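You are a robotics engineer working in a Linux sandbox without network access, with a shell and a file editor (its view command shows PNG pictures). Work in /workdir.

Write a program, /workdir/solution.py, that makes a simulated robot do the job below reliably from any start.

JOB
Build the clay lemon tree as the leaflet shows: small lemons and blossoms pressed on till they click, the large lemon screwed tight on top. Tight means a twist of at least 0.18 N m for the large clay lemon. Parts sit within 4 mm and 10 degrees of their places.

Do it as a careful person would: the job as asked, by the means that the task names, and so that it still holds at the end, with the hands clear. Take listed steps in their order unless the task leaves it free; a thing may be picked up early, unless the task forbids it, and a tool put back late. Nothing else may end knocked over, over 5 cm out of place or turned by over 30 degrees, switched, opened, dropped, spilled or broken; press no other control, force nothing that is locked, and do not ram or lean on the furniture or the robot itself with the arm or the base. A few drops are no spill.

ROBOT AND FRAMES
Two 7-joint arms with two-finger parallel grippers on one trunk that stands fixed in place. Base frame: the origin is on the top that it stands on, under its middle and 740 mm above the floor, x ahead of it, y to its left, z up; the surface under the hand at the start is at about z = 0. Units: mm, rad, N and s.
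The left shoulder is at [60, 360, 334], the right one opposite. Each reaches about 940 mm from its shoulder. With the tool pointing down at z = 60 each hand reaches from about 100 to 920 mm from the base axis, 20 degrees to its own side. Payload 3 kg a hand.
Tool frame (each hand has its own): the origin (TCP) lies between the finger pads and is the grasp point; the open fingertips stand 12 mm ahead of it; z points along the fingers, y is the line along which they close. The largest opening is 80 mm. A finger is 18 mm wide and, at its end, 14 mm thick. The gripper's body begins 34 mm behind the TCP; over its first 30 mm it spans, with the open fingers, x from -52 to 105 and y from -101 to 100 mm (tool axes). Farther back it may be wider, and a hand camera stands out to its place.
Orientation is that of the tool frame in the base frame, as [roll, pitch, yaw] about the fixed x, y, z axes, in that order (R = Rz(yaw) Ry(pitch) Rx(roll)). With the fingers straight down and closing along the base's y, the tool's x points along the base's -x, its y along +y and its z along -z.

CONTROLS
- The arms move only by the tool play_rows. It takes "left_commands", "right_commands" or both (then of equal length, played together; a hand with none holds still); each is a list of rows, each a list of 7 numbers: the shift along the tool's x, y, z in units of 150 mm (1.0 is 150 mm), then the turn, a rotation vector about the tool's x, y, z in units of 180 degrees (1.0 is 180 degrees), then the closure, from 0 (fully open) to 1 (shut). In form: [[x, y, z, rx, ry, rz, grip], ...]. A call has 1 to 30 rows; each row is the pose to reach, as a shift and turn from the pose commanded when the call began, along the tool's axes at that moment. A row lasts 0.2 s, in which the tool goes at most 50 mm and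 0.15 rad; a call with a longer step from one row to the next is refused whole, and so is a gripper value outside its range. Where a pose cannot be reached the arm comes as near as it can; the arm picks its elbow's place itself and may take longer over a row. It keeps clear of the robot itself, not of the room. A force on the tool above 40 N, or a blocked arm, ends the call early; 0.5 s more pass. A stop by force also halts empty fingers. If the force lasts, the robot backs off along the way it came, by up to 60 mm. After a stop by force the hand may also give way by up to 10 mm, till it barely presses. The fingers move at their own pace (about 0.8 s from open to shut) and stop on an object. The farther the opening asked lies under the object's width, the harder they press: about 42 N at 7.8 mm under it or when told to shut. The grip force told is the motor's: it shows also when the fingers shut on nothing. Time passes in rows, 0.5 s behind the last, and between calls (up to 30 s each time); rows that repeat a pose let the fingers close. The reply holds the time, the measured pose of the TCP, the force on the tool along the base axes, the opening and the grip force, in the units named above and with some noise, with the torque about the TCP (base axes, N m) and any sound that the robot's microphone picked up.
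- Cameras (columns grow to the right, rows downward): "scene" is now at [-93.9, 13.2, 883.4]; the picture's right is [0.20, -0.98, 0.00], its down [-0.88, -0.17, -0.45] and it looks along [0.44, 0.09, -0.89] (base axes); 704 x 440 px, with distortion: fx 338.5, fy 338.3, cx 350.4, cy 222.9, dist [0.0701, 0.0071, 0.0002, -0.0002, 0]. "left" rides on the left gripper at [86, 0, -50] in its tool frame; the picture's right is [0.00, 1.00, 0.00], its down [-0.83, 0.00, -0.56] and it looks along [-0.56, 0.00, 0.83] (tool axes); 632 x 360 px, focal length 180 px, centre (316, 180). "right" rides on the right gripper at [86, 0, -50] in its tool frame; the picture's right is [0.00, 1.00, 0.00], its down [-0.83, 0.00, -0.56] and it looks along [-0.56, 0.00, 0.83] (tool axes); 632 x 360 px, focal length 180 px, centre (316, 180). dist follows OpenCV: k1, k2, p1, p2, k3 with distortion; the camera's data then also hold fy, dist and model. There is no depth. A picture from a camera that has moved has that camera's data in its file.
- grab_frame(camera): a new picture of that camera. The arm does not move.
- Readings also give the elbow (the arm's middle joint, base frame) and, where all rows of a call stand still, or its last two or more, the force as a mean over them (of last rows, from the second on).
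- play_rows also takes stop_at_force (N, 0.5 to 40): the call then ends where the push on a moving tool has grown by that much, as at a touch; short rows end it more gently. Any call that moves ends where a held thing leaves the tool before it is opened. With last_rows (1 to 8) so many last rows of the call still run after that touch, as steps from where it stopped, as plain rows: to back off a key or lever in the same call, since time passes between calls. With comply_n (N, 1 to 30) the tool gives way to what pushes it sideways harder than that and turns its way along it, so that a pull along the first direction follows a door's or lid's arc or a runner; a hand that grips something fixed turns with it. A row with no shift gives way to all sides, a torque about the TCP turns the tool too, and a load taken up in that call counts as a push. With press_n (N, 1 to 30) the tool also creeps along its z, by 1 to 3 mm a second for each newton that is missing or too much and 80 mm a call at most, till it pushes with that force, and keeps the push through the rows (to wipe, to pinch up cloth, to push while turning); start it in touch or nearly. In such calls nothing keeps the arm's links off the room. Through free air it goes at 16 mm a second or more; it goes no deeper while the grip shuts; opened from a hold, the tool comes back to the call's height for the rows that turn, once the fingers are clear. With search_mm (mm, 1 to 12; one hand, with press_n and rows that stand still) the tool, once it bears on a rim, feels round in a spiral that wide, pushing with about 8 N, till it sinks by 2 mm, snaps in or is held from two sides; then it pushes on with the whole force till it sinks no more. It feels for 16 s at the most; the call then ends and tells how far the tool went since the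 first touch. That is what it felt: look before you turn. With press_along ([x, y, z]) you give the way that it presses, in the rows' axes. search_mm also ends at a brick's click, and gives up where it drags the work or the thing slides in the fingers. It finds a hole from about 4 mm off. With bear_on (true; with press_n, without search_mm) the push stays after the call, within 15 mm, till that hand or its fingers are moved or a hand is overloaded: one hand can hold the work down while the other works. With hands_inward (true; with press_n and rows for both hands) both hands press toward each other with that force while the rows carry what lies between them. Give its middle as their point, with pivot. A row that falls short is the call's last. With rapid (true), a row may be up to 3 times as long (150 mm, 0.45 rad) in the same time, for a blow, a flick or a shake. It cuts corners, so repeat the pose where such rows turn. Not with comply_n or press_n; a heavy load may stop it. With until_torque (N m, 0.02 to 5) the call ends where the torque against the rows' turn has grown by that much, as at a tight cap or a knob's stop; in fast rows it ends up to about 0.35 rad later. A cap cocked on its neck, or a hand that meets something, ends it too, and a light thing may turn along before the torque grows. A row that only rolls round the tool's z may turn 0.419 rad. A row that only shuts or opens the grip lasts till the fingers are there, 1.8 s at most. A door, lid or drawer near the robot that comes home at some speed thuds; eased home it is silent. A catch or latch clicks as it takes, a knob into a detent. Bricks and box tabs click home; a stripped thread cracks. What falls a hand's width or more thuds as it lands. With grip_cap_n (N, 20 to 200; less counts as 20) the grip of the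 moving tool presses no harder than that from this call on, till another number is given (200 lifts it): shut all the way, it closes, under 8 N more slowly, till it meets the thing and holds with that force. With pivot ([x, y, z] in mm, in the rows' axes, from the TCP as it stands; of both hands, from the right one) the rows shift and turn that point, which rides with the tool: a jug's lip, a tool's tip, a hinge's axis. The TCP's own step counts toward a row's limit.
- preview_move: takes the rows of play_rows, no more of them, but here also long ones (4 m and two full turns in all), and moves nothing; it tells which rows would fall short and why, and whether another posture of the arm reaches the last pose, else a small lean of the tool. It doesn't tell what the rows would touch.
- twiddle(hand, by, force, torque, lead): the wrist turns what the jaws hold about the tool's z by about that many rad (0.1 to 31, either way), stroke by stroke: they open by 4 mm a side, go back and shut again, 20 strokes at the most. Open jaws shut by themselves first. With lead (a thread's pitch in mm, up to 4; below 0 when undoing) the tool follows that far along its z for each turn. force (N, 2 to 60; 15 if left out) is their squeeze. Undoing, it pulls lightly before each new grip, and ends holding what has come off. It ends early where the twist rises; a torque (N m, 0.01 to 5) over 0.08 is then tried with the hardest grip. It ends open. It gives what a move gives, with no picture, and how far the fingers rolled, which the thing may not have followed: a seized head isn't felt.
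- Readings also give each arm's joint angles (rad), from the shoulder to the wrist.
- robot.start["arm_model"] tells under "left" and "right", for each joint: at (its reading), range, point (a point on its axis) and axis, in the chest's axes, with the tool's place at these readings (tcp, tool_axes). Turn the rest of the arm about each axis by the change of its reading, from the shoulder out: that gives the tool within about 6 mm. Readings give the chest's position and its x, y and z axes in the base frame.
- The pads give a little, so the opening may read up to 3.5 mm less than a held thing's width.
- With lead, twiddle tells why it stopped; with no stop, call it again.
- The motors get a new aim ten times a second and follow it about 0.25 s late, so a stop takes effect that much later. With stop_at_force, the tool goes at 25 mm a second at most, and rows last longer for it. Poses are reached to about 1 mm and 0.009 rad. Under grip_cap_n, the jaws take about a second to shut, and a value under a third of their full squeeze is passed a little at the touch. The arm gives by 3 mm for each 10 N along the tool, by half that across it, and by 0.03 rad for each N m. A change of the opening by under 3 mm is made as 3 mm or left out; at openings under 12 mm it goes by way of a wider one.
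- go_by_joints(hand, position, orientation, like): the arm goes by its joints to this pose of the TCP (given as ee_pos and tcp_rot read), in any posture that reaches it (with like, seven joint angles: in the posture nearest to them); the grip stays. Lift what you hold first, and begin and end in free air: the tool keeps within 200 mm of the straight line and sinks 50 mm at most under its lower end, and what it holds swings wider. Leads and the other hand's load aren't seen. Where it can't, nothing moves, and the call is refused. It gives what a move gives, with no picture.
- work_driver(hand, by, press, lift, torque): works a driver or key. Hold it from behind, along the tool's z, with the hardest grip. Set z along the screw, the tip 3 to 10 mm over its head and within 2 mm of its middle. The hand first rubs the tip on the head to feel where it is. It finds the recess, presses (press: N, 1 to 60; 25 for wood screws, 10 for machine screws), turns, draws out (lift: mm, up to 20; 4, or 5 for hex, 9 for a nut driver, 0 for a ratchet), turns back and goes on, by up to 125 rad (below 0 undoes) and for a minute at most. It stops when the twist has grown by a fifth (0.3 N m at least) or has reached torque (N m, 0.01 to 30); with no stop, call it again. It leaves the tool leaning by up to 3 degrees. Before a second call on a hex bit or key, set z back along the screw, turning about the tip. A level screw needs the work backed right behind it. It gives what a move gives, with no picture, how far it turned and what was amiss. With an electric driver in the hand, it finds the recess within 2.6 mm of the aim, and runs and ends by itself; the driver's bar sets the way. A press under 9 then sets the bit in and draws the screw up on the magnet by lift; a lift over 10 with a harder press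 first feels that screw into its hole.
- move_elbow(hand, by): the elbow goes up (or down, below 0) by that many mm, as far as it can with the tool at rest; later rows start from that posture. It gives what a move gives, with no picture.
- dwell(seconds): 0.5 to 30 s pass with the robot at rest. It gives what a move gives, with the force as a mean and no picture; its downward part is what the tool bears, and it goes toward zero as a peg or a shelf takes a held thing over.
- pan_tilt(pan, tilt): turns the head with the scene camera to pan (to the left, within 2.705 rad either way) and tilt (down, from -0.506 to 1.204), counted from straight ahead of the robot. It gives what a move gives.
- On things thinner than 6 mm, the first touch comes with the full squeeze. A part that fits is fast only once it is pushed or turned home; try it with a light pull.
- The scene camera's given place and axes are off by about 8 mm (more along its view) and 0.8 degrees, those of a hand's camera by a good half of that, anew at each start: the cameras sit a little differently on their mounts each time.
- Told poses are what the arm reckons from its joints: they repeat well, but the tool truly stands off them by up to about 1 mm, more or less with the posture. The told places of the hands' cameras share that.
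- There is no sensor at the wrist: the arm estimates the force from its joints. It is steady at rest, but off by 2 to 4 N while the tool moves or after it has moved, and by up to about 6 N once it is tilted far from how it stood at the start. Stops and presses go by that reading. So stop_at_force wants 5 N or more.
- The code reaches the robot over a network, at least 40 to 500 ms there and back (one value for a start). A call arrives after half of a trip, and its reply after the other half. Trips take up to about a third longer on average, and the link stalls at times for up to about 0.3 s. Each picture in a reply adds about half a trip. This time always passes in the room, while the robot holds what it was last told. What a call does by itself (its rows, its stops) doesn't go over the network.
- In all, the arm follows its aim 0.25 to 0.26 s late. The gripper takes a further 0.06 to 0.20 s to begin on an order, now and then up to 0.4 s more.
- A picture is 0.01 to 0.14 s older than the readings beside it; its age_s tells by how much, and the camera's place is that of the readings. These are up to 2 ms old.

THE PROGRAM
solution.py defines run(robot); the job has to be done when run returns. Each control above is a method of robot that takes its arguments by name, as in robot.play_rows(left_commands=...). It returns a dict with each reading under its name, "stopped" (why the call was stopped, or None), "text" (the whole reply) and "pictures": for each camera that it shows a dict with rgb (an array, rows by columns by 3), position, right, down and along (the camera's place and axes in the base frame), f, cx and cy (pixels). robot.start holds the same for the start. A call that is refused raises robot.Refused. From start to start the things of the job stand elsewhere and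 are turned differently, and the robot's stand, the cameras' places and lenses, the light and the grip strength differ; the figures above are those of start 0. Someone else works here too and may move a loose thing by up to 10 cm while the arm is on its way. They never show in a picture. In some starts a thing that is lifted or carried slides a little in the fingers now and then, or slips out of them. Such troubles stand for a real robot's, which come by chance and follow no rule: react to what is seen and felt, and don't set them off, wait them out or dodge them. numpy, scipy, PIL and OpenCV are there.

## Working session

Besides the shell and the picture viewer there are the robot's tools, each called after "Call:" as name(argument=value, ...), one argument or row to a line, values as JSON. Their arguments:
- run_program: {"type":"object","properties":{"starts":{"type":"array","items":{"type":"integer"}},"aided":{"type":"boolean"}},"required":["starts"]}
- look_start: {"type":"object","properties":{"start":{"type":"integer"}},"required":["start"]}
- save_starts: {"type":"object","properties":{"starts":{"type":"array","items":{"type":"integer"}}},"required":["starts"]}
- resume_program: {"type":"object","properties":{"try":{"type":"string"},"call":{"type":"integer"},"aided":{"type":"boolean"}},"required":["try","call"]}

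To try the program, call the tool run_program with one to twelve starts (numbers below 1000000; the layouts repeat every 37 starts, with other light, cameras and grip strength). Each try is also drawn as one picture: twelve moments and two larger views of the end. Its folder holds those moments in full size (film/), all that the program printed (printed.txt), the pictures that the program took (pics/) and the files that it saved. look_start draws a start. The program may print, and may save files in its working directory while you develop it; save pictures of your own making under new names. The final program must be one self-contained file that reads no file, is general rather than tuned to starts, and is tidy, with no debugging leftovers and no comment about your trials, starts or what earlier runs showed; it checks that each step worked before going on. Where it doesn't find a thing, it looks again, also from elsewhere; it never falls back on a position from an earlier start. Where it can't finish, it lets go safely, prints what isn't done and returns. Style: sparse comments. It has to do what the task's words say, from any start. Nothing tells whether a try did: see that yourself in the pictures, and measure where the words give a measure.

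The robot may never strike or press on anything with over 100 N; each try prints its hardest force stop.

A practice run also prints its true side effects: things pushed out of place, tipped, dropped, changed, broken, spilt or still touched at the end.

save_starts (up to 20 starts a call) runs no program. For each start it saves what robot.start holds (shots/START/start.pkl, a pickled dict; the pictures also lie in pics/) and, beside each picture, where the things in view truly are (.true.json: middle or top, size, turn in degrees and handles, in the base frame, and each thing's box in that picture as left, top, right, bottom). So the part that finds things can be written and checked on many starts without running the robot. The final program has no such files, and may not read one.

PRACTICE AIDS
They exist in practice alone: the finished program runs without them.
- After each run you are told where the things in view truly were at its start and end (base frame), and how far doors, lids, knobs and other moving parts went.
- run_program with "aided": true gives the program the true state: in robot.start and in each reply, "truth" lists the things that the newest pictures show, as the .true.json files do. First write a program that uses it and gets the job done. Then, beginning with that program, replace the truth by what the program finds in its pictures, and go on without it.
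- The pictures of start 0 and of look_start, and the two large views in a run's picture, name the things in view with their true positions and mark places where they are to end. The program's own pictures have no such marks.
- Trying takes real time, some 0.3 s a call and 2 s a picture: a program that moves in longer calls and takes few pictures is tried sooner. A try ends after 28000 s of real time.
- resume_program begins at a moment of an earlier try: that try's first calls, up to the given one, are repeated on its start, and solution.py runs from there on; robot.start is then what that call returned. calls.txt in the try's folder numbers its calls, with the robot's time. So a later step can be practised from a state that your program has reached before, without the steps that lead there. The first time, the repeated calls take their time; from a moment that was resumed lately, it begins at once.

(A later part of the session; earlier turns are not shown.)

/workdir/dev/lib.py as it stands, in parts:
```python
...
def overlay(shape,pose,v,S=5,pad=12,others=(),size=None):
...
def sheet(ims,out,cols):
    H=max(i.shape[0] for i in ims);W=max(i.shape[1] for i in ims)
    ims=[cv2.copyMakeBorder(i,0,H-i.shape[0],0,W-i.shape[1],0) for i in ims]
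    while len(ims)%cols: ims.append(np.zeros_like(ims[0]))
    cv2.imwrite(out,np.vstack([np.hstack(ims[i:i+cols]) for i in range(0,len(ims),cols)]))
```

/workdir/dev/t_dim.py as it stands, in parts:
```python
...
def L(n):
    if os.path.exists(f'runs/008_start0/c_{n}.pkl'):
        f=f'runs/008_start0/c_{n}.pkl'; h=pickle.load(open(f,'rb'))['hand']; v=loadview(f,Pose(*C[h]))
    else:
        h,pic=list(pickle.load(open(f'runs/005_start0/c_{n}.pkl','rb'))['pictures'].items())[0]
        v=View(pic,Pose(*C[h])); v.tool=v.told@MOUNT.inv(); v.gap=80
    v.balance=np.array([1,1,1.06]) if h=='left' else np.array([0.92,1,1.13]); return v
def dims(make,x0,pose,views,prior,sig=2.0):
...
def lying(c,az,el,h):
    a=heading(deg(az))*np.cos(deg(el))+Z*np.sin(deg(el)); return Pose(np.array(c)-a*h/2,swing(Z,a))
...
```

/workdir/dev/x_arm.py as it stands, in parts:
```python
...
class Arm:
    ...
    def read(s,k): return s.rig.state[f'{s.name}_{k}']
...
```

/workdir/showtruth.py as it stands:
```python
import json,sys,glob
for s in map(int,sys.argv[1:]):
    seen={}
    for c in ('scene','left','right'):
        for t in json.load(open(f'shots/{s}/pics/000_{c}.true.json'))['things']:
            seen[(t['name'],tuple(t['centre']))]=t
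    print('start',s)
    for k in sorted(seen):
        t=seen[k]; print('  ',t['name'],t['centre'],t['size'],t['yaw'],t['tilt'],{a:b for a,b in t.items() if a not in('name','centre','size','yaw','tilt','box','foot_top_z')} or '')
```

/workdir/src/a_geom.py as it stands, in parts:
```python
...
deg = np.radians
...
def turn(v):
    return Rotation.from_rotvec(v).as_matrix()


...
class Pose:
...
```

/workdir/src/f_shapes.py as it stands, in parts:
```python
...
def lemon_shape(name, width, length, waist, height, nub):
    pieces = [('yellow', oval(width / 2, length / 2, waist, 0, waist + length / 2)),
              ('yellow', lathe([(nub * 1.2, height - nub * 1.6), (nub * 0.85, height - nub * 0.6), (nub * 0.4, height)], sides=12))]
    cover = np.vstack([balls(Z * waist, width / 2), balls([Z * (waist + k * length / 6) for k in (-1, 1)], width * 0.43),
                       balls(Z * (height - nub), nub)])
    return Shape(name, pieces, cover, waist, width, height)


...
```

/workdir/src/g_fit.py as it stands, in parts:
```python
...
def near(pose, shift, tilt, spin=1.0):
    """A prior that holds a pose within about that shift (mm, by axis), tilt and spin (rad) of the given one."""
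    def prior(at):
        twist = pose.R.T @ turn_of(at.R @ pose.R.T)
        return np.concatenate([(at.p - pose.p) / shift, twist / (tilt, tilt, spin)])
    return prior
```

```bash
cd /workdir && cat src/d_arm.py src/e_calib.py
```

```text
# ---------------------------------------------------------------- an arm

OPEN = 80.0


class Arm:
    def __init__(self, rig, name):
        self.rig, self.name = rig, name
        start = rig.robot.start
        self.chain = Chain(start['arm_model'][name], Pose(start['chest position'], np.array(start['chest axes']).T))
        self.shoulder = self.chain.points[0]
        self.side = np.sign(self.shoulder[1])
        self.closure = 1 - min(self.gap / OPEN, 1) if self.gap < 78 else 0.0
        self.correction = Pose()
        self.mount = None
        self.load = NO_BALLS
        self.look()

    def reading(self, key):
        return self.rig.state[f'{self.name}_{key}']

    @property
    def pose(self):
        return Pose(self.reading('ee_pos'), Rotation.from_euler('xyz', self.reading('tcp_rot')).as_matrix())

    @property
    def q(self):
        return np.array(self.reading('joint angles'))

    @property
    def gap(self):
        return self.reading('finger_gap')

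    @property
    def force(self):
        return np.array(self.reading('ft_force'))

    @property
    def other(self):
        return self.rig.arms[self.rig.arms[0] is self]

    @property
    def camera(self):
        return self.mount @ self.correction

    def look(self):
        view = View(self.rig.robot.grab_frame(camera=self.name)['pictures'][self.name], self.correction)
        if self.mount is None:
            self.mount = self.pose.inv() @ view.told
        view.tool, view.gap, view.arm = view.told @ self.mount.inv(), self.gap, self
        return view

    def aim(self, target, distance, yaw, lean):
        """The tool pose from which the camera sees the target in the middle of its picture."""
        R = tool_axes(yaw, lean)
        return Pose(target - R @ (self.mount.p + self.mount.axis * distance), R)

    # clearances

    def column(self):
        """Balls that cover what the hand must keep off on the robot's own stand."""
        foot = self.shoulder * (X + Y)
        return np.vstack([chain_of_balls(foot + Z * 60, self.shoulder, 68, 40), balls(self.shoulder, 105),
                          chain_of_balls(foot + (0, 0, 20), foot + (-90, 0, 20), 92, 45),
                          chain_of_balls((15, 0, 20), (15, 0, 70), 55, 25), chain_of_balls((-10, 0, 90), (-60, 0, 800), 42, 35),
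                          balls((-90, 0, 880), 110)])

    def body(self):
        p, R, points, axes = self.chain.forward(self.q)
        hand = [(0, y, -75, 48) for y in (-70, 0, 70)] + [(0, y, -10, 30) for y in (-35, 35)] + [(92, 0, -67, 25)]
        hand += [(0, 0, z, 55) for z in (-130, -190, -250)]
        return np.vstack([balls(link_points(points, axes)[0], LINK_RADII), self.column(),
                          place_balls(Pose(p[0], R[0]), np.vstack([hand, self.load]))])

    def link_gaps(self, q, obstacles):
        """Least distance of the arm's links from the room, the obstacles and the robot itself."""
        p, R, points, axes = self.chain.forward(q)
        links = link_points(points, axes)
        least = np.minimum((self.rig.room.distance(links) - LINK_RADII).min(1), ball_gaps(links, LINK_RADII, obstacles))
        least = np.minimum(least, ball_gaps(links, LINK_RADII, self.other.body()) - 10)
        return np.minimum(least, ball_gaps(links[:, 8:], LINK_RADII[8:], self.column()) - 5)

    def hand_gaps(self, p, R, gap, obstacles, load=NO_BALLS):
        robot = np.vstack([self.column(), self.other.body()]) + (0, 0, 0, 8)
        return self.rig.room.hand_gaps(p, R, gap, np.vstack([obstacles, robot]), load)

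    def gaps(self, q, obstacles):
        p, R = self.chain.forward(q)[:2]
        return np.minimum(self.hand_gaps(p, R, self.gap, obstacles, self.load), self.link_gaps(q, obstacles))

    def postures(self, ways, obstacles):
        """For each way, a list of tool poses, the best posture at its first pose and that posture's cost."""
        p, R = np.array([[t.p for t in way] for way in ways]), np.array([[t.R for t in way] for way in ways])
        bearing = -self.side * np.arctan2(*(p[:, 0] - self.shoulder).T[1::-1])
        swivels = [(s, r) for s in (-1.5, -0.7, 0, 0.7, 1.5) for r in (-2.7, -0.8, 1.1)]
        seeds = np.array([[self.q] + [(b + s, -0.3, -s * 0.8, 2.3, 0, 1.1, r) for s, r in swivels] for b in bearing])
        q = np.clip(seeds.reshape(-1, 7), self.chain.low + 0.1, self.chain.high - 0.1)
        cost, first = np.zeros(len(q)), None
        for k in range(p.shape[1]):
            before = q
            q, reached = self.chain.inverse(np.repeat(p[:, k], seeds.shape[1], 0), np.repeat(R[:, k], seeds.shape[1], 0),
                                            q, 12 if k else 40)
            first = first if k else q
            cost[~reached | (k > 0) & (np.abs(q - before).max(1) > 1.0)] = np.inf
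            live = np.isfinite(cost)
            if not live.any():
                break
            room = self.link_gaps(q[live], obstacles)
            strain = 12 * np.maximum(0.4 - self.chain.slack(q[live]), 0) + 0.06 * np.maximum(50 - room, 0)
            strain += 6 * np.maximum(0.3 - np.abs(q[live, 5] - np.pi), 0) + 4 * np.maximum(0.9 - q[live, 3], 0)
            cost[live] = np.where(room < 12, np.inf, np.maximum(cost[live], strain))
        cost += 0.15 * norm((first - self.q) * (1, 1, 1, 1, 1, 1, 0.5)) + 0.3 * np.abs(first[:, 2]) + 0.2 * np.abs(first[:, 4])
        cost, first = cost.reshape(len(ways), -1), first.reshape(len(ways), -1, 7)
        best = cost.argmin(1)
        return first[np.arange(len(ways)), best], cost.min(1)

    # moves

    def rows(self, target, step=45.0, hold=0):
        now = self.pose
        shift, spin = now.R.T @ (target.p - now.p), turn_of(now.R.T @ target.R)
        count = int(max(1, np.ceil(norm(shift) / step), np.ceil(norm(spin) / 0.14)))
        rows = [[*(shift * k / count / 150).tolist(), *(spin * k / count / np.pi).tolist(), self.closure] for k in range(1, count + 1)]
        return rows + rows[-1:] * hold

    def play(self, rows, **options):
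        return self.rig.call('play_rows', **{self.name + '_commands': rows}, **options)

    def still(self, count=1, **options):
        return self.play([[0, 0, 0, 0, 0, 0, self.closure]] * count, **options)

    def line(self, target, step=45.0, hold=0, **options):
        for _ in range(8):
            rows = self.rows(target, step, hold)
            reply = self.play(rows[:30], **options)
            if reply['stopped'] or len(rows) <= 30:
                break
        return reply

    def set_gap(self, gap, **options):
        self.closure = float(np.clip(1 - gap / OPEN, 0, 1))
        return self.still(**options)

    def route(self, goal, obstacles):
        """Postures from here to the goal, joined by free straight lines of the joints."""
        start = self.q
        ends = self.gaps(np.array([start, goal]), obstacles)

        def free(a, b):
            q = np.linspace(a, b, int(np.abs(b - a).max() / 0.05) + 3)
            away = np.minimum(ends[0] + 40 * np.abs(q - start).max(1), ends[1] + 40 * np.abs(q - goal).max(1))
            wanted = np.minimum(22, away - 3)
            return all(np.all(self.gaps(q[part], obstacles) > wanted[part]) for part in (np.s_[2::5], np.s_[:]))

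        def raised(q, lift):
            p, R = self.chain.forward(q)[:2]
            inward = unit((330 - p[0, 0], self.side * 150 - p[0, 1], 0)) * lift * 0.3
            return self.chain.inverse(p + Z * lift + inward, R, [q], 12)[0][0]

        if free(start, goal):
            return [goal]
        middle = (start + goal) / 2
        ways = [[raised(middle, lift)] for lift in (60, 130)]
        for lift in (70, 140, 220):
            up, down = raised(start, lift), raised(goal, lift)
            ways += [[up], [down], [up, down], [up, raised((up + down) / 2, 80), down]]
        random = np.random.default_rng(0)
        for spread in np.linspace(0.2, 0.9, 60):
            via = np.clip((up + down) / 2 + random.normal(0, spread, 7), self.chain.low + 0.2, self.chain.high - 0.2)
            ways += [[via], [up, via, down]]
        for way in ways:
            if np.all(self.gaps(np.array(way), obstacles) > 22) and all(map(free, [start] + way, way + [goal])):
                return way + [goal]
        raise Trouble(f'no free way for the {self.name} arm')

    def swing_to(self, q, target=None, splits=2):
        p, R = self.chain.forward(q)[:2]
        target = target or Pose(p[0], R[0])
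        try:
            reply = self.rig.call('go_by_joints', hand=self.name, position=target.p.tolist(), like=q.tolist(),
                                  orientation=Rotation.from_matrix(target.R).as_euler('xyz').tolist())
        except self.rig.robot.Refused as refusal:
            if not splits:
                raise Trouble(f'move refused: {refusal}')
            self.swing_to((self.q + q) / 2, None, splits - 1)
            return self.swing_to(q, target, splits - 1)
        if reply['stopped']:
            raise Trouble(f'move stopped: {reply["stopped"]}')

    def travel(self, target, q=None):
        obstacles = self.rig.obstacles()
        if q is None:
            (q,), (cost,) = self.postures([[target]], obstacles)
            if not np.isfinite(cost):
                raise Trouble(f'the {self.name} arm cannot reach {target.p.round()}')
        way = self.route(q, obstacles)
        for via in way[:-1]:
            self.swing_to(via)
        self.swing_to(q, target)


# ---------------------------------------------------------------- hand cameras

def hand_mask(view, grow=3):
    """Where the camera's own fingers and palm stand in its picture."""
    mask = np.zeros(view.rgb.shape[:2], np.uint8)
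    middles, halves, rounding = hand_boxes(view.gap)
    for i in range(-6, 0):
        pixels = view.project(view.tool @ (middles[i] + CORNERS * (halves[i] + rounding[i])))
        cv2.fillConvexPoly(mask, cv2.convexHull(np.round(pixels).astype(np.int32)), 1)
    mask[-16:] = 1
    return cv2.dilate(mask, np.ones((2 * grow + 1,) * 2, np.uint8)) > 0


def features(view):
    grey = cv2.cvtColor(view.rgb, cv2.COLOR_RGB2GRAY)
    grey = cv2.normalize(cv2.GaussianBlur(grey, (0, 0), 0.5), None, 0, 255, cv2.NORM_MINMAX)
    sift = cv2.SIFT_create(1500, contrastThreshold=0.015, enable_precise_upscale=True)
    points, looks = sift.detectAndCompute(grey, (~hand_mask(view, 10)).astype(np.uint8))
    if looks is None or len(points) < 2:
        return np.zeros((0, 2)), None
    return np.array([k.pt for k in points]), np.sqrt(looks / looks.sum(1, keepdims=True))


def calibrate(views):
    """How the camera truly sits on its mount, from the same spots seen in several pictures."""
    found = [features(v) for v in views]
    first, second, rays = [], [], []
    for i, j in itertools.combinations([k for k, f in enumerate(found) if f[1] is not None], 2):
        for best, rival in cv2.BFMatcher().knnMatch(found[i][1], found[j][1], k=2):
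            if best.distance < 0.8 * rival.distance:
                first.append(i)
                second.append(j)
                rays.append([(*(found[k][0][n] - views[k].centre) / views[k].f, 1) for k, n in ((i, best.queryIdx), (j, best.trainIdx))])
    if len(rays) < 60:
        raise Trouble('too few spots to calibrate the camera')
    first, second, rays = np.array(first), np.array(second), np.array(rays)
    spread = np.concatenate([[0.01] * 3, [5.0] * 3, np.tile([0.0008] * 3 + [0.35] * 3, len(views))])

    def misses(x):
        shifts = (x * spread).reshape(-1, 6)
        mount, *own = [Pose(s[3:], turn(s[:3])) for s in shifts]
        poses = [v.told @ mount @ o for v, o in zip(views, own)]
        p, R = np.array([c.p for c in poses]), np.array([c.R for c in poses])
        a, b = np.einsum('nij,nj->ni', R[first], rays[:, 0]), np.einsum('nij,nj->ni', R[second], rays[:, 1])
        base = p[second] - p[first]
        slope_a = np.einsum('nij,ni->nj', R[first], np.cross(b, base))[:, :2]
        slope_b = np.einsum('nij,ni->nj', R[second], np.cross(base, a))[:, :2]
        return (a * np.cross(b, base)).sum(1) / np.hypot(norm(slope_a), norm(slope_b)) * views[0].f

    x = np.zeros(len(spread))
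    for gate in (10, 6, 3, 1.5, 1, 0.8, 0.8):
        miss = misses(x)
        weight = (np.abs(miss) < 2 * gate) / np.sqrt(1 + (3 * miss / gate) ** 2) / max(gate / 2, 0.6)
        J = np.column_stack([(misses(x + d) - miss) / 0.01 for d in np.eye(len(x)) * 0.01]) * weight[:, None]
        x -= np.linalg.solve(J.T @ J + np.eye(len(x)), J.T @ (miss * weight) + x)
    agreeing = np.abs(misses(x)) < 0.8
    doubt = np.sqrt(np.diag(np.linalg.inv(J.T @ J + np.eye(len(x))))) * spread
    if agreeing.sum() < 50:
        raise Trouble('the pictures do not agree on the camera')
    shift = (x * spread)[:6]
    return Pose(shift[3:], turn(shift[:3])), doubt[3:6].max()
```

```bash
cd /workdir && cat src/f_shapes.py src/g_fit.py dev/lib.py dev/x_rig.py dev/e2.py dev/t_dim.py
```

```text
# ---------------------------------------------------------------- the parts' shapes

def lathe(profile, at=(0, 0, 0), sides=24):
    a = np.arange(sides) * 2 * np.pi / sides
    return np.array([(r * np.cos(t), r * np.sin(t), z) for r, z in profile for t in a]) + at


def oval(radius, half_length, middle, low, high, rings=15):
    z = middle - half_length * np.cos(np.linspace(*np.arccos((middle - np.array([low, high])) / half_length), rings))
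    return lathe(zip(radius * np.sqrt(np.maximum(1 - ((z - middle) / half_length) ** 2, 0)), z), sides=32)


def brick(low, high):
    return np.array(list(itertools.product(*zip(low, high))), float)


def spun(points, a):
    return np.asarray(points, float) @ turn(Z * a).T


@dataclass(eq=False)
class Shape:
    """A part in its own frame: the origin is the mouth of its hole, z is its axis."""
    name: str
    pieces: list
    balls: np.ndarray
    waist: float = 0.0
    width: float = 0.0
    height: float = 0.0
    pegs: list = field(default_factory=list)


def lemon_shape(name, width, length, waist, height, nub):
    pieces = [('yellow', oval(width / 2, length / 2, waist, 0, waist + length / 2)),
              ('yellow', lathe([(nub * 1.2, height - nub * 1.6), (nub * 0.85, height - nub * 0.6), (nub * 0.4, height)], sides=12))]
    cover = np.vstack([balls(Z * waist, width / 2), balls([Z * (waist + k * length / 6) for k in (-1, 1)], width * 0.43),
                       balls(Z * (height - nub), nub)])
    return Shape(name, pieces, cover, waist, width, height)


def trunk_shape(name, height):
    rims = balls(lathe([(8, 3), (8, height - 3)], sides=8), 3.5)
    return Shape(name, [('brown', lathe([(11, 0), (11, height)]))],
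                 np.vstack([chain_of_balls(Z * 10.5, Z * max(height - 10.5, 10.5), 11, 5), rims]), height / 2, 22, height)


def blossom_shape(socket=7.0, neck=10.0, top=18.0, reach=14.5, lobe=4.6):
    pieces = [('green', lathe([(socket, 0), (socket, neck)])), ('white', lathe([(socket, neck), (9.5, top - 2), (9.5, top)])),
              ('yellow', oval(3.5, 3.2, top, top, top + 3.1, 4))]
    petals = [heading(k * 2 * np.pi / 5) * (reach - lobe) for k in range(5)]
    pieces += [('white', lathe([(lobe, top - 2), (lobe, top)], at, 12)) for at in petals]
    cover = np.vstack([balls(Z * 7, 7.5), balls(Z * 13, 8), balls(np.add(petals, Z * 16), 5)])
    return Shape('blossom', pieces, cover, top - 1.5, 27, 21)


def branch_shape(name, arms, leaves, leaf, hub=(13.0, 16.0), cup=(8.0, 9.0), twig=(3.2, 7.0)):
    """Arms: colour, bearing, radius, peg radius and peg top. Leaf: root, tip, half width and height."""
    pieces, cover, pegs = [('brown', lathe([(hub[0], 0), hub]))], [balls(lathe([(7, 9)], sides=6), 8)], []
    for colour, bearing, radius, thick, top in arms:
        at = heading(bearing) * radius
        pieces += [('brown', spun(brick((hub[0], -twig[0], 1), (radius - cup[0], twig[0], twig[1])), bearing)),
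                   (colour, lathe([(cup[0], 0), cup], at)),
                   (colour, lathe([(thick, cup[1]), (thick, top - 1.5), (thick - 1, top)], at, 12))]
        cover += [chain_of_balls(unit(at) * 16 + Z * 4, at + Z * 4, 4, 8), balls(at + Z * 4, 8.5), balls(at + Z * (top - 3), 3.5)]
        pegs.append((colour, at + Z * cup[1]))
    root, tip, half, z = leaf
    along = np.linspace(0, 1, 13)
    blade = np.array([(root + (tip - root) * k, side * half * np.sin(np.pi * k ** 0.85) ** 0.85, z) for k in along for side in (-1, 1)])
    for bearing in leaves:
        pieces.append(('green', spun(blade, bearing)))
        cover.append(balls(spun(blade[2:-1], bearing), 2.5))
    return Shape(name, pieces, np.vstack(cover), hub[1] - 4, 2 * hub[0], hub[1], pegs)


def pot_shape():
    rim = POT_HALF
    pieces = [('blue', brick((-rim, -rim, POT_TOP - 7), (rim, rim, POT_TOP))),
              ('soil', brick((-48, -48, POT_TOP), (48, 48, POT_TOP + 0.2))),
              ('steel', brick((-4, -4, POT_TOP), (4, 4, 183))), ('steel', lathe([(3, 186), (3, ROD_TOP)], sides=12))]
    return Shape('pot', pieces, NO_BALLS)


QUARTERS = np.arange(4) * np.pi / 2
LEMON = lemon_shape('small lemon', 32, 42, 20, 44, 3.6)
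BIG_LEMON = lemon_shape('large lemon', 44, 56, 27, 60, 5)
LONG_TRUNK, SHORT_TRUNK = trunk_shape('long trunk piece', 36), trunk_shape('short trunk piece', 18)
BLOSSOM = blossom_shape()
BIG_BRANCH = branch_shape('large branch', [('white', a, 74, 2.3, 19) for a in QUARTERS] + [('yellow', a + np.pi / 4, 70, 3, 20) for a in QUARTERS],
                          (np.arange(8) + 0.5) * np.pi / 4, (24, 94, 11, 2))
SMALL_BRANCH = branch_shape('small branch', [('yellow', a, 46, 3, 20) for a in QUARTERS], QUARTERS + np.pi / 4, (17, 70, 11, 2))
POT = pot_shape()


# ---------------------------------------------------------------- fitting shapes to outlines

def ramp(x, low, high):
    return np.clip((x - low) / (high - low), 0, 1)


def colour_map(view, colour):
    """How much each pixel looks like the named colour, from 0 to 1."""
    if colour not in view.maps:
        image = cv2.GaussianBlur(view.rgb.astype(np.float32), (0, 0), 0.6) * view.balance.astype(np.float32)
        r, g, b = np.moveaxis(image, -1, 0)
        warm, tint = (r - g) / (g + 12), (g - b) / (g + 12)
        around = cv2.resize(cv2.medianBlur(cv2.dilate(view.rgb[::4, ::4, 1], np.ones((5, 5))), 9), g.shape[::-1])
        light = g / (around + 5.0)
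        view.maps[colour] = np.float32({
            'yellow': lambda: ramp(tint, 0.30, 0.52) * ramp(warm, -0.12, -0.02) * ramp(warm, 0.5, 0.38) * ramp(g, 15, 35),
            'green': lambda: ramp(-warm, 0.04, 0.18) * ramp(tint, -0.04, 0.06),
            'blue': lambda: ramp((b - r) / (b + 12), 0.15, 0.38),
            'brown': lambda: ramp(warm - 0.6 * tint, 0.0, 0.1) * ramp(light, 0.85, 0.6),
            'soil': lambda: ramp((b - r) / (b + 12), 0.3, 0.05),
            'wood': lambda: ramp(tint + warm, 0.1, 0.22) * ramp(tint, 0.5, 0.36) * ramp(light, 0.35, 0.55),
            'white': lambda: ramp(np.abs(tint + 0.03) + np.abs(warm), 0.26, 0.1) * ramp(light, 0.4, 0.95),
            'steel': lambda: ramp(np.abs(tint) + np.abs(warm), 0.3, 0.12),
            'dark': lambda: ramp(light, 0.8, 0.3),
        }[colour]())
    return view.maps[colour]


def sample(image, pixels):
    return cv2.remap(image, np.float32(pixels), None, cv2.INTER_LINEAR, borderMode=cv2.BORDER_REPLICATE)


def outline(shape, pose, view, others=()):
    """Points of the shape, in its own frame, where its outline can be seen, with their normals and colours."""
    drawn = [(colour, local, pose @ local) for colour, local in shape.pieces]
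    drawn += [(colour, None, at @ local) for other, at in others for colour, local in other.pieces]
    colours = np.array([colour for colour, _, _ in drawn] + [''])
    nearness = np.array([-norm(world.mean(0) - view.pose.p) for _, _, world in drawn] + [-np.inf])
    canvas = np.full(view.rgb.shape[:2], -1, np.int16)
    found = []
    for index in np.argsort(nearness[:-1]):
        _, local, world = drawn[index]
        if view.depth(world).min() < 15:
            continue
        pixels = view.project(world)
        hull = cv2.convexHull(np.float32(pixels), returnPoints=False)[:, 0]
        cv2.fillConvexPoly(canvas, np.int32(np.round(np.clip(pixels[hull], -4e3, 4e3) * 8)), int(index), shift=3)
        if local is not None:
            ring = np.append(hull, hull[0])
            sides = np.diff(pixels[ring], axis=0)
            length = np.concatenate([[0], np.cumsum(norm(sides))])
            at = np.linspace(0, length[-1], int(np.clip(length[-1] / 1.5, 8, 240)), endpoint=False)
            k = np.searchsorted(length, at, 'right') - 1
            part = ((at - length[k]) / (length[k + 1] - length[k]))[:, None]
            found.append((local[ring[k]] * (1 - part) + local[ring[k + 1]] * part, unit(sides[k, ::-1] * (1, -1)), np.full(len(k), index)))
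    if not found:
        return np.zeros((0, 3)), np.zeros((0, 2)), colours[:0]
    points, normals, owner = map(np.concatenate, zip(*found))
    pixels = view.project(pose @ points)
    keep = view.inside(pixels, 5)
    points, normals, owner, pixels = points[keep], normals[keep], owner[keep], pixels[keep]
    inner, outer = (np.round(pixels + normals * step).astype(int)[:, ::-1].T for step in (-0.8, 1.8))
    within, beyond = canvas[tuple(inner)], canvas[tuple(outer)]
    keep = ((colours[within] == colours[owner]) | (nearness[within] < nearness[owner])) & (colours[beyond] != colours[owner])
    keep &= (nearness[beyond] < nearness[owner] + 6) & ~view.hidden(pose @ points, pixels)
    return points[keep], normals[keep], colours[owner[keep]]


def find_edges(view, pixels, normals, colours, reach):
    """How far along its normal each outline point finds an edge of its colour, and how clear that edge is."""
    steps = np.arange(-reach - 2, reach + 2.01, 0.5)
    lines = pixels[:, None] + normals[:, None] * steps[:, None]
    rgb = sample(view.smooth, lines)
    slope = norm(rgb[:, 2:] - rgb[:, :-2]) / (rgb.mean((1, 2))[:, None] + 30)
    like = np.zeros(lines.shape[:2])
    for colour in set(colours):
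        like[colours == colour] = sample(colour_map(view, colour), lines[colours == colour])
    inner, outer = like[:, 1:-7], like[:, 7:-1]
    loose = np.isin(colours, ('white', 'steel'))[:, None]
    fall = np.where(loose, inner * (1 - 0.6 * outer), inner - outer)
    here = slope[:, 3:-3]
    peak = (here >= slope[:, 2:-4]) & (here >= slope[:, 4:-2])
    strength = peak * np.maximum(fall, 0) * np.sqrt(np.minimum(here / 0.25, 2.5)) * ramp(here, 0.025, 0.07)
    best = np.argmax(strength * np.exp(-0.4 * (steps[4:-4] / reach) ** 2), 1)
    rows = np.arange(len(best))
    a, b, c = (slope[rows, best + k] for k in (2, 3, 4))
    shift = steps[4:-4][best] + 0.25 * np.clip((c - a) / np.maximum(2 * b - a - c, 1e-6), -1, 1)
    return shift, ramp(strength[rows, best], 0.05, 0.4)


@dataclass
class Fit:
    pose: Pose
    score: float
    points: int


def fit(shape, pose, views, prior, reach=(5, 3, 1.5), others=()):
    """Moves the shape till its outline lies on the edges in the views; the reach is in mm."""
    centre = Z * shape.waist
    score = count = 0
    for distance in reach:
        seen = []
        for view in views:
            scale = view.f / max(view.depth(pose @ centre), 30)
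            points, normals, colours = outline(shape, pose, view, others)
            if len(points):
                pixels = view.project(pose @ points)
                width = np.clip(np.round(distance * scale), 2, 24)
                shift, weight = find_edges(view, pixels, normals, colours, width)
                seen.append((view, points, normals, (pixels * normals).sum(1) + shift, weight, np.full(len(shift), width)))
        if not seen:
            return Fit(pose, 0.0, 0)
        weight, width = (np.concatenate([s[k] for s in seen]) for k in (4, 5))

        def misses(at):
            return np.concatenate([(view.project(at @ points) * normals).sum(1) - edge for view, points, normals, edge, *_ in seen])

        def nudged(step):
            return pose.turned(step[:3] / 30, pose @ centre).moved(step[3:])

        for tolerance in (0.8, 0.45, 0.25):
            miss, off = misses(pose), prior(pose)
            trials = [nudged(step) for step in np.eye(6) * 0.05]
            J = np.column_stack([misses(t) - miss for t in trials]) / 0.05
            K = np.column_stack([prior(t) - off for t in trials]) / 0.05
            trust = weight / (1 + (miss / (width * tolerance)) ** 2) ** 2
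            pose = nudged(-np.linalg.solve(J.T * trust @ J + K.T @ K + 0.02 * np.eye(6), J.T * trust @ miss + K.T @ off))
        count = len(weight)
        score = float(np.mean(weight * np.exp(-0.5 * (misses(pose) / 0.8) ** 2)))
    return Fit(pose, score, count)


def near(pose, shift, tilt, spin=1.0):
    """A prior that holds a pose within about that shift (mm, by axis), tilt and spin (rad) of the given one."""
    def prior(at):
        twist = pose.R.T @ turn_of(at.R @ pose.R.T)
        return np.concatenate([(at.p - pose.p) / shift, twist / (tilt, tilt, spin)])
    return prior

import pickle,time,glob,sys,os
for _f in sorted(glob.glob('/workdir/src/*.py')): exec(compile(open(_f).read(),_f,'exec'))
MOUNT=Pose((86,0,-50),np.array([[0,-0.8269,-0.5624],[1,0,0],[0,-0.5624,0.8269]]))
def loadview(f,corr=None):
    d=pickle.load(open(f,'rb')); v=View(d['pic'],corr); h=d['hand']
    v.tool=v.told@MOUNT.inv(); v.gap=d['state'][h+'_finger_gap']; v.d=d
    return v
def overlay(shape,pose,v,S=5,pad=12,others=(),size=None):
    pts,n,col=outline(shape,pose,v,others)
    allp=v.project(pose@np.vstack([p for _,p in shape.pieces]))
    x0,y0=np.clip(allp.min(0)-pad,0,(600,330)).astype(int); x1,y1=np.clip(allp.max(0)+pad,20,(632,360)).astype(int)
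    x1=max(x1,x0+10);y1=max(y1,y0+10)
    if size: S=size/max(x1-x0,y1-y0)
    im=cv2.resize(v.rgb[y0:y1,x0:x1,::-1],None,fx=S,fy=S,interpolation=cv2.INTER_CUBIC)
    if len(pts):
        for u in v.project(pose@pts):
            cv2.circle(im,tuple(((u-(x0,y0)+.5)*S).astype(int).tolist()),1,(255,0,255),-1)
    return im
def sheet(ims,out,cols):
    H=max(i.shape[0] for i in ims);W=max(i.shape[1] for i in ims)
    ims=[cv2.copyMakeBorder(i,0,H-i.shape[0],0,W-i.shape[1],0) for i in ims]
    while len(ims)%cols: ims.append(np.zeros_like(ims[0]))
    cv2.imwrite(out,np.vstack([np.hstack(ims[i:i+cols]) for i in range(0,len(ims),cols)]))
import pickle,time
class Rig:
    def __init__(s,robot):
        s.robot=robot; s.state=dict(robot.start); s.room=Room(); s.room.window=np.array([655.,-511])
        s.room.pot=Pose((284,52,0),turn(Z*deg(-4)))
        s.arms=[Arm(s,'left'),Arm(s,'right')]; s.left,s.right=s.arms; s.extra=NO_BALLS
    def call(s,name,**kw):
        r=getattr(s.robot,name)(**kw); s.state.update(r); return r
    def obstacles(s): return np.vstack([s.room.edges(),s.extra])
def brief(r,h,tag=''):
    extra=[l for l in r['text'].split('\n') if not l.startswith(('left','right','chest','head','t:','hardest','stops'))]
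    print(tag,'t',r['t'],r[h+'_ee_pos'],'F',r[h+'_ft_force'],'gap',r[h+'_finger_gap'],r[h+'_grasp_force'],'|',*extra)
def snap(a,name):
    g=a.rig.robot.grab_frame(camera=a.name); pic=g['pictures'][a.name]; a.rig.truth=g.get('truth')
    pickle.dump({'pic':pic,'state':{k:x for k,x in a.rig.state.items() if k not in('pictures','truth')},'truth':g.get('truth'),'hand':a.name},open(f'c_{name}.pkl','wb'))
    cv2.imwrite(f'c_{name}.png',pic['rgb'][::-1,::-1,::-1])
def shot(a,name,tgt,dist,yaw,lean):
    t=a.aim(np.array(tgt,float),dist,deg(yaw),deg(lean)); t0=time.time()
    c=a.hand_gaps(t.p[None],t.R[None],a.gap,a.rig.obstacles())[0]
    if c<3: print(name,'too tight',c.round(1)); return
    try: a.travel(t)
    except Trouble as e: print(name,e); return
    snap(a,name)
def run(robot):
    g=Rig(robot); L,R=g.left,g.right; g.room.pot=None; g.room.window=np.array([605.,-511])
    g.extra=balls([(x,y,140) for x in range(230,440,50) for y in range(-140,100,50)],65)
    for a in (L,R):
        a.line(Pose([400,a.side*max(200,abs(a.pose.p[1])),420],DOWN))
    L.travel(Pose([330,360,650],DOWN))
    for a in (R,L):
        sd=a.side
        for i,(tgt,dist,yaw,lean) in enumerate([((480,sd*270,0),420,0,0),((300,sd*250,0),350,0,25),((330,sd*100,0),410,sd*60,0),((350,sd*200,0),390,-sd*80,10),((200,sd*130,0),400,-sd*170,5),((180,sd*160,0),380,-sd*25,50)]):
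            t=a.aim(np.array(tgt,float),dist,deg(yaw),deg(lean))
            try: a.travel(t)
            except Trouble as e: print(a.name,i,e); continue
            a.still(); snap(a,f'{a.name}{i}')
        a.travel(Pose([330,sd*360,650],DOWN))
    g.call('pan_tilt',pan=0,tilt=1.15); pickle.dump(robot.grab_frame(camera='scene'),open('scene.pkl','wb'))
exec(open('dev/lib.py').read())
C=pickle.load(open('dev/corr0.pkl','rb'))
def L(n):
    if os.path.exists(f'runs/008_start0/c_{n}.pkl'):
        f=f'runs/008_start0/c_{n}.pkl'; h=pickle.load(open(f,'rb'))['hand']; v=loadview(f,Pose(*C[h]))
    else:
        h,pic=list(pickle.load(open(f'runs/005_start0/c_{n}.pkl','rb'))['pictures'].items())[0]
        v=View(pic,Pose(*C[h])); v.tool=v.told@MOUNT.inv(); v.gap=80
    v.balance=np.array([1,1,1.06]) if h=='left' else np.array([0.92,1,1.13]); return v
def dims(make,x0,pose,views,prior,sig=2.0):
    x=np.array(x0,float); pose=fit(make(*x),pose,views,prior,(6,4,2)).pose
    for it in range(5):
        sh=make(*x); allv=np.vstack([p for _,p in sh.pieces])
        dv=[(np.vstack([p for _,p in make(*(x+d)).pieces])-allv)/0.01 for d in np.eye(len(x))*0.01]
        obs=[]
        for v in views:
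            pts,n,col=outline(sh,pose,v)
            if not len(pts): continue
            u=v.project(pose@pts); s,w=find_edges(v,u,n,col,3 if it<3 else 2)
            d=norm(pts[:,None]-allv); k=np.argsort(d,1)[:,:2]; ww=1/(np.take_along_axis(d,k,1)+1e-3); ww/=ww.sum(1,keepdims=True)
            obs.append((v,pts,n,(u*n).sum(1)+s,np.sqrt(w),np.array([(D[k]*ww[...,None]).sum(1) for D in dv])))
        def res(y):
            P=pose.turned(y[:3]/30).moved(y[3:6])
            return np.concatenate([w*((v.project(P@(pts+np.tensordot(y[6:],D,1)))*n).sum(1)-e) for v,pts,n,e,w,D in obs]+[prior(P),(x+y[6:]-x0)/sig])
        y=least_squares(res,np.zeros(6+len(x)),loss='soft_l1',f_scale=0.5).x; x+=y[6:]; pose=pose.turned(y[:3]/30).moved(y[3:6])
    f=fit(make(*x),pose,views,prior,(1.5,))
    print(x.round(2),'pose',(pose@(Z*make(*x).height/2)).round(1),pose.axis.round(3),round(np.degrees(pose.yaw),1),round(f.score,2),f.points)
    return make(*x),pose
def lying(c,az,el,h):
    a=heading(deg(az))*np.cos(deg(el))+Z*np.sin(deg(el)); return Pose(np.array(c)-a*h/2,swing(Z,a))
if __name__=='__main__':
    ims=[]
    vs=[L(n) for n in('big','big2','lb0','lb1','lb2','lb3')]; p=Pose((368,303,9))
    mk=lambda rw,ry,tw,ty,hw,hy,root,tip,half,lz,hr,hh,cr,ch,t0,t1: branch_shape('b',[('white',a,rw,tw,hw) for a in QUARTERS]+[('yellow',a+np.pi/4,ry,ty,hy) for a in QUARTERS],(np.arange(8)+.5)*np.pi/4,(root,tip,half,lz),(hr,hh),(cr,ch),(t0,t1))
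    sh,p=dims(mk,[74,70,2.3,3,19,20,24,94,11,2,13,16,8,9,3.2,7],p,vs,near(p,(5,5,1),.02)); ims+=[overlay(sh,p,vs[3],size=640),overlay(sh,p,vs[5],size=640)]
    vs=[L(n) for n in('sb0','sb1','sb2','lemons','cal_right0')]; p=Pose((476,-289,9),turn(Y*.12)@turn(Z*deg(84)))
    mk=lambda ry,ty,hy,root,tip,half,lz,hr,hh,cr,ch,t0,t1: branch_shape('b',[('yellow',a,ry,ty,hy) for a in QUARTERS],QUARTERS+np.pi/4,(root,tip,half,lz),(hr,hh),(cr,ch),(t0,t1))
    sh,p=dims(mk,[46,3,20,17,70,11,2,13,16,8,9,3.2,7],p,vs,near(p,5,.2)); ims+=[overlay(sh,p,vs[0],size=640),overlay(sh,p,vs[1],size=640)]
    sheet(ims,'pics/m1.png',2)
```

View /workdir/start0/pics/000_scene.png

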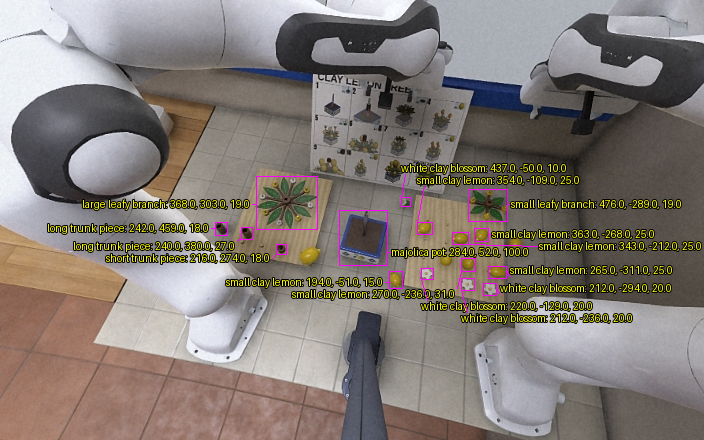

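```bash
cd /workdir && python3 showtruth.py 0 && cat dev/mont.py && ls runs runs/008_start0 runs/005_start0 && python3 dev/mont.py pics/m1.png 3 1 all runs/005_start0/c_{rodtop,big,big2,trunks,blemon,lemons,bloss,bloss2,rodside}.png
```

```text
start 0
   large leafy branch [368.0, 303.0, 19.0] [174.0, 174.0, 20.0] -90.0 0 
   long trunk piece [240.0, 380.0, 27.0] [22.0, 22.0, 36.0] -177.0 0 
   long trunk piece [242.0, 459.0, 18.0] [22.0, 22.0, 36.0] 31.0 0 
   majolica pot [284.0, 52.0, 100.0] [110.0, 110.0, 200.0] -4.0 0 
   short trunk piece [216.0, 274.0, 18.0] [22.0, 22.0, 18.0] -90.0 0 
   small clay lemon [194.0, -51.0, 15.0] [32.0, 32.0, 44.0] 115.0 98 
   small clay lemon [265.0, -311.0, 25.0] [32.0, 32.0, 44.0] -11.0 84 
   small clay lemon [270.0, -236.0, 31.0] [32.0, 32.0, 44.0] -90.0 0 
   small clay lemon [343.0, -212.0, 25.0] [32.0, 32.0, 44.0] -145.0 84 
   small clay lemon [354.0, -109.0, 25.0] [32.0, 32.0, 44.0] -120.0 84 
   small clay lemon [363.0, -268.0, 25.0] [32.0, 32.0, 44.0] -103.0 84 
   small leafy branch [476.0, -289.0, 19.0] [109.0, 109.0, 20.0] 84.0 9 
   white clay blossom [212.0, -294.0, 20.0] [29.0, 29.0, 21.0] -90.0 0 
   white clay blossom [212.0, -236.0, 20.0] [29.0, 29.0, 21.0] -90.0 0 
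   white clay blossom [220.0, -129.0, 20.0] [29.0, 29.0, 21.0] 83.0 0 
   white clay blossom [437.0, -50.0, 10.0] [29.0, 29.0, 21.0] -34.0 69 
import cv2,sys,numpy as np
# usage: mont.py out cols scale x0,y0,x1,y1|all files...
out,cols,sc,box=sys.argv[1],int(sys.argv[2]),float(sys.argv[3]),sys.argv[4]
ims=[]
for f in sys.argv[5:]:
    im=cv2.imread(f)
    if box!='all':
        x0,y0,x1,y1=map(int,box.split(',')); im=im[y0:y1,x0:x1]
    im=cv2.resize(im,None,fx=sc,fy=sc,interpolation=cv2.INTER_CUBIC if sc>=1 else cv2.INTER_AREA)
    cv2.putText(im,f.split('/')[-1][:-4],(3,12),0,0.45,(0,0,255),1)
    ims.append(im)
H=max(i.shape[0] for i in ims);W=max(i.shape[1] for i in ims)
ims=[cv2.copyMakeBorder(i,0,H-i.shape[0],0,W-i.shape[1],0) for i in ims]
while len(ims)%cols: ims.append(np.zeros_like(ims[0]))
cv2.imwrite(out,np.vstack([np.hstack(ims[i:i+cols]) for i in range(0,len(ims),cols)]))
runs:
002_start1
004_start0
005_start0
006_start0
007_start0
008_start0
009_start2
009_start28
009_start34
010_start1
010_start15
010_start27
010_start32
010_start35
010_start7

runs/005_start0:
c_big.pkl
c_big.png
c_big2.pkl
c_big2.png
c_blemon.pkl
c_blemon.png
c_bloss.pkl
c_bloss.png
c_bloss2.pkl
c_bloss2.png
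c_lemons.pkl
c_lemons.png
c_lemside.pkl
c_lemside.png
c_rodside.pkl
c_rodside.png
c_rodtop.pkl
c_rodtop.png
c_small.pkl
c_small.png
c_trunks.pkl
c_trunks.png
calls.txt
film
film.png
pics
printed.txt
solution.py

runs/008_start0:
c_cal_left0.pkl
c_cal_left0.png
c_cal_left1.pkl
c_cal_left1.png
c_cal_left2.pkl
c_cal_left2.png
c_cal_left3.pkl
c_cal_left3.png
c_cal_left4.pkl
c_cal_left4.png
c_cal_left5.pkl
c_cal_left5.png
c_cal_right0.pkl
c_cal_right0.png
c_cal_right1.pkl
c_cal_right1.png
c_cal_right2.pkl
c_cal_right2.png
c_cal_right3.pkl
c_cal_right3.png
c_cal_right4.pkl
c_cal_right4.png
c_cal_right5.pkl
c_cal_right5.png
c_lb0.pkl
c_lb0.png
c_lb1.pkl
c_lb1.png
c_lb2.pkl
c_lb2.png
c_lb3.pkl
c_lb3.png
c_rod0.pkl
c_rod0.png
c_rod1.pkl
c_rod1.png
c_rod2.pkl
c_rod2.png
c_rod3.pkl
c_rod3.png
c_sb0.pkl
c_sb0.png
c_sb1.pkl
c_sb1.png
c_sb2.pkl
c_sb2.png
calls.txt
film
film.png
pics
printed.txt
solution.py
```

View /workdir/pics/m1.png

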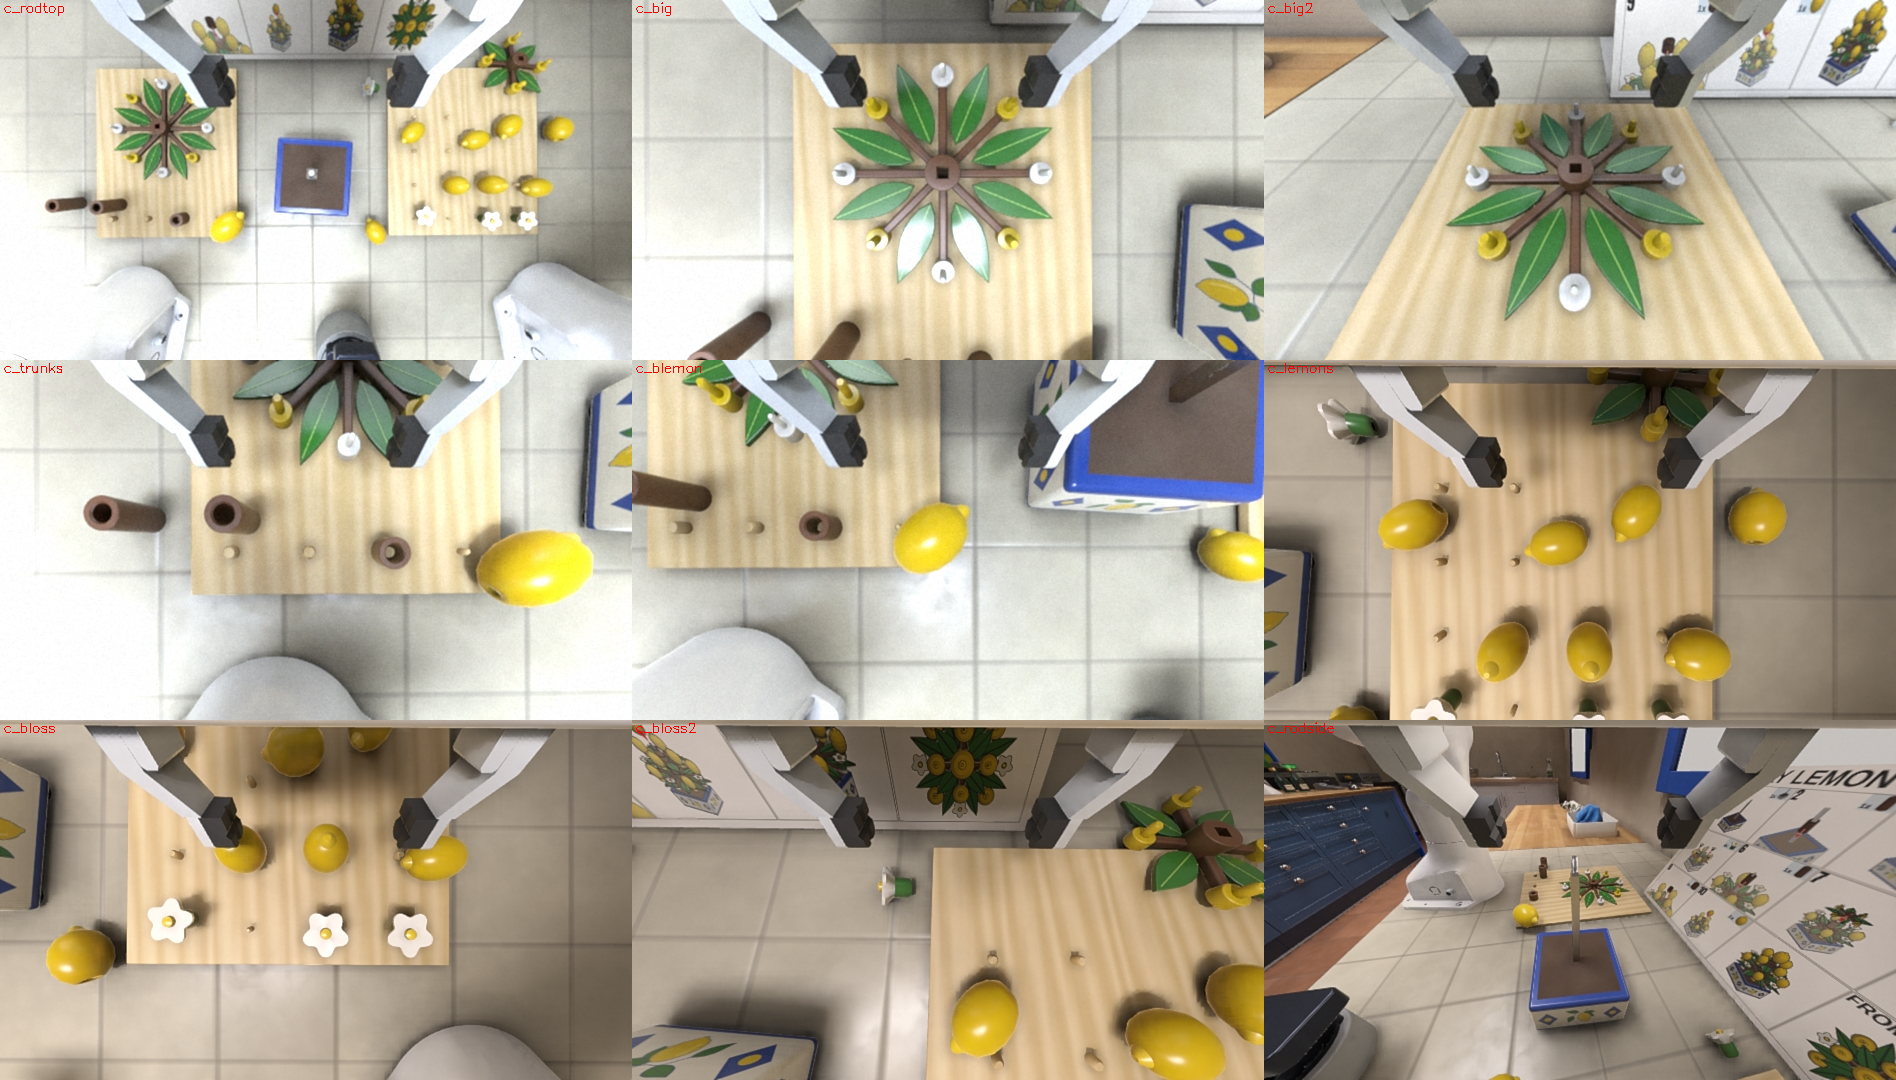

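```bash
cd /workdir && cat > dev/t_dim2.py <<'EOF'
exec(open('dev/t_dim.py').read().split("if __name__")[0])
ims=[]
free=lambda p:near(p,(8,8,4),.4,.01)
mk=lambda w,l,wa,h,nub: lemon_shape('l',w,l,wa,h,nub)
vs=[L(n) for n in('lemons','bloss','bloss2','sb0','sb1','sb2','cal_right0','cal_right1','cal_right2')]
p=Pose((270,-236,9)); sh,p=dims(mk,[32,42,20,44,3.6],p,vs,near(p,(3,3,.05),.02,.01)); ims+=[overlay(sh,p,vs[0],size=400),overlay(sh,p,vs[1],size=400)]
for c,az in (((343,-212,25),35+90),((354,-109,25),-30),((363,-268,25),-13),((265,-311,25),79)):
    best=None
    for a in range(0,360,30):
        q=lying(c,a,6,44); f=fit(LEMON,q,vs,free(q))
        if best is None or f.score>best.score: best=f
    sh,p=dims(mk,[32,42,20,44,3.6],best.pose,vs,free(best.pose)); ims+=[overlay(sh,p,vs[0],size=400)]
vs=[L(n) for n in('trunks','blemon','rodtop','cal_left0','cal_left1','cal_left2','cal_left3')]
best=None
for a in range(0,360,30):
    q=lying((205,205,25),a,0,60); f=fit(BIG_LEMON,q,vs,near(q,20,.4,.01),(15,10,5,3,1.5))
    if best is None or f.score>best.score: best=f
sh,p=dims(mk,[44,56,27,60,5],best.pose,vs,free(best.pose),sig=4); ims+=[overlay(sh,p,vs[0],size=400),overlay(sh,p,vs[1],size=400)]
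vs=[L(n) for n in('bloss','bloss2','lemons','cal_right0','cal_right1','cal_right2','cal_right3')]
for c in ((212,-294,9),(212,-236,9),(220,-129,9)):
    best=None
    for a in range(0,72,12):
        q=Pose(c,turn(Z*deg(a))); f=fit(BLOSSOM,q,vs,near(q,(3,3,.1),.02,.3))
        if best is None or f.score>best.score: best=f
    sh,p=dims(blossom_shape,[7,10,18,14.5,4.6],best.pose,vs,near(best.pose,(3,3,.05),.02,.3)); ims+=[overlay(sh,p,vs[0],size=400)]
best=None
for a in range(0,360,30):
  for s in range(0,72,24):
    q=lying((437,-50,10),a,21,21); q=Pose(q.p,q.R@turn(Z*deg(s))); f=fit(BLOSSOM,q,vs,near(q,(3,3,2),.2,.3))
    if best is None or f.score>best.score: best=f
sh,p=dims(blossom_shape,[7,10,18,14.5,4.6],best.pose,vs,near(best.pose,(3,3,2),.1,.3)); ims+=[overlay(sh,p,vs[1],size=400),overlay(sh,p,vs[2],size=400)]
sheet(ims,'pics/m1.png',5)
EOF
python3 dev/t_dim2.py
```

```text
/workdir/src/f_shapes.py:10: RuntimeWarning: invalid value encountered in arccos
  z = middle - half_length * np.cos(np.linspace(*np.arccos((middle - np.array([low, high])) / half_length), rings))
Traceback (most recent call last):
  File "/workdir/dev/t_dim2.py", line 6, in <module>
    p=Pose((270,-236,9)); sh,p=dims(mk,[32,42,20,44,3.6],p,vs,near(p,(3,3,.05),.02,.01)); ims+=[overlay(sh,p,vs[0],size=400),overlay(sh,p,vs[1],size=400)]
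                               ~~~~^^^^^^^^^^^^^^^^^^^^^^^^^^^^^^^^^^^^^^^^^^^^^^^^^^^^^
  File "<string>", line 25, in dims
ValueError: Residuals are not finite in the initial point.
```

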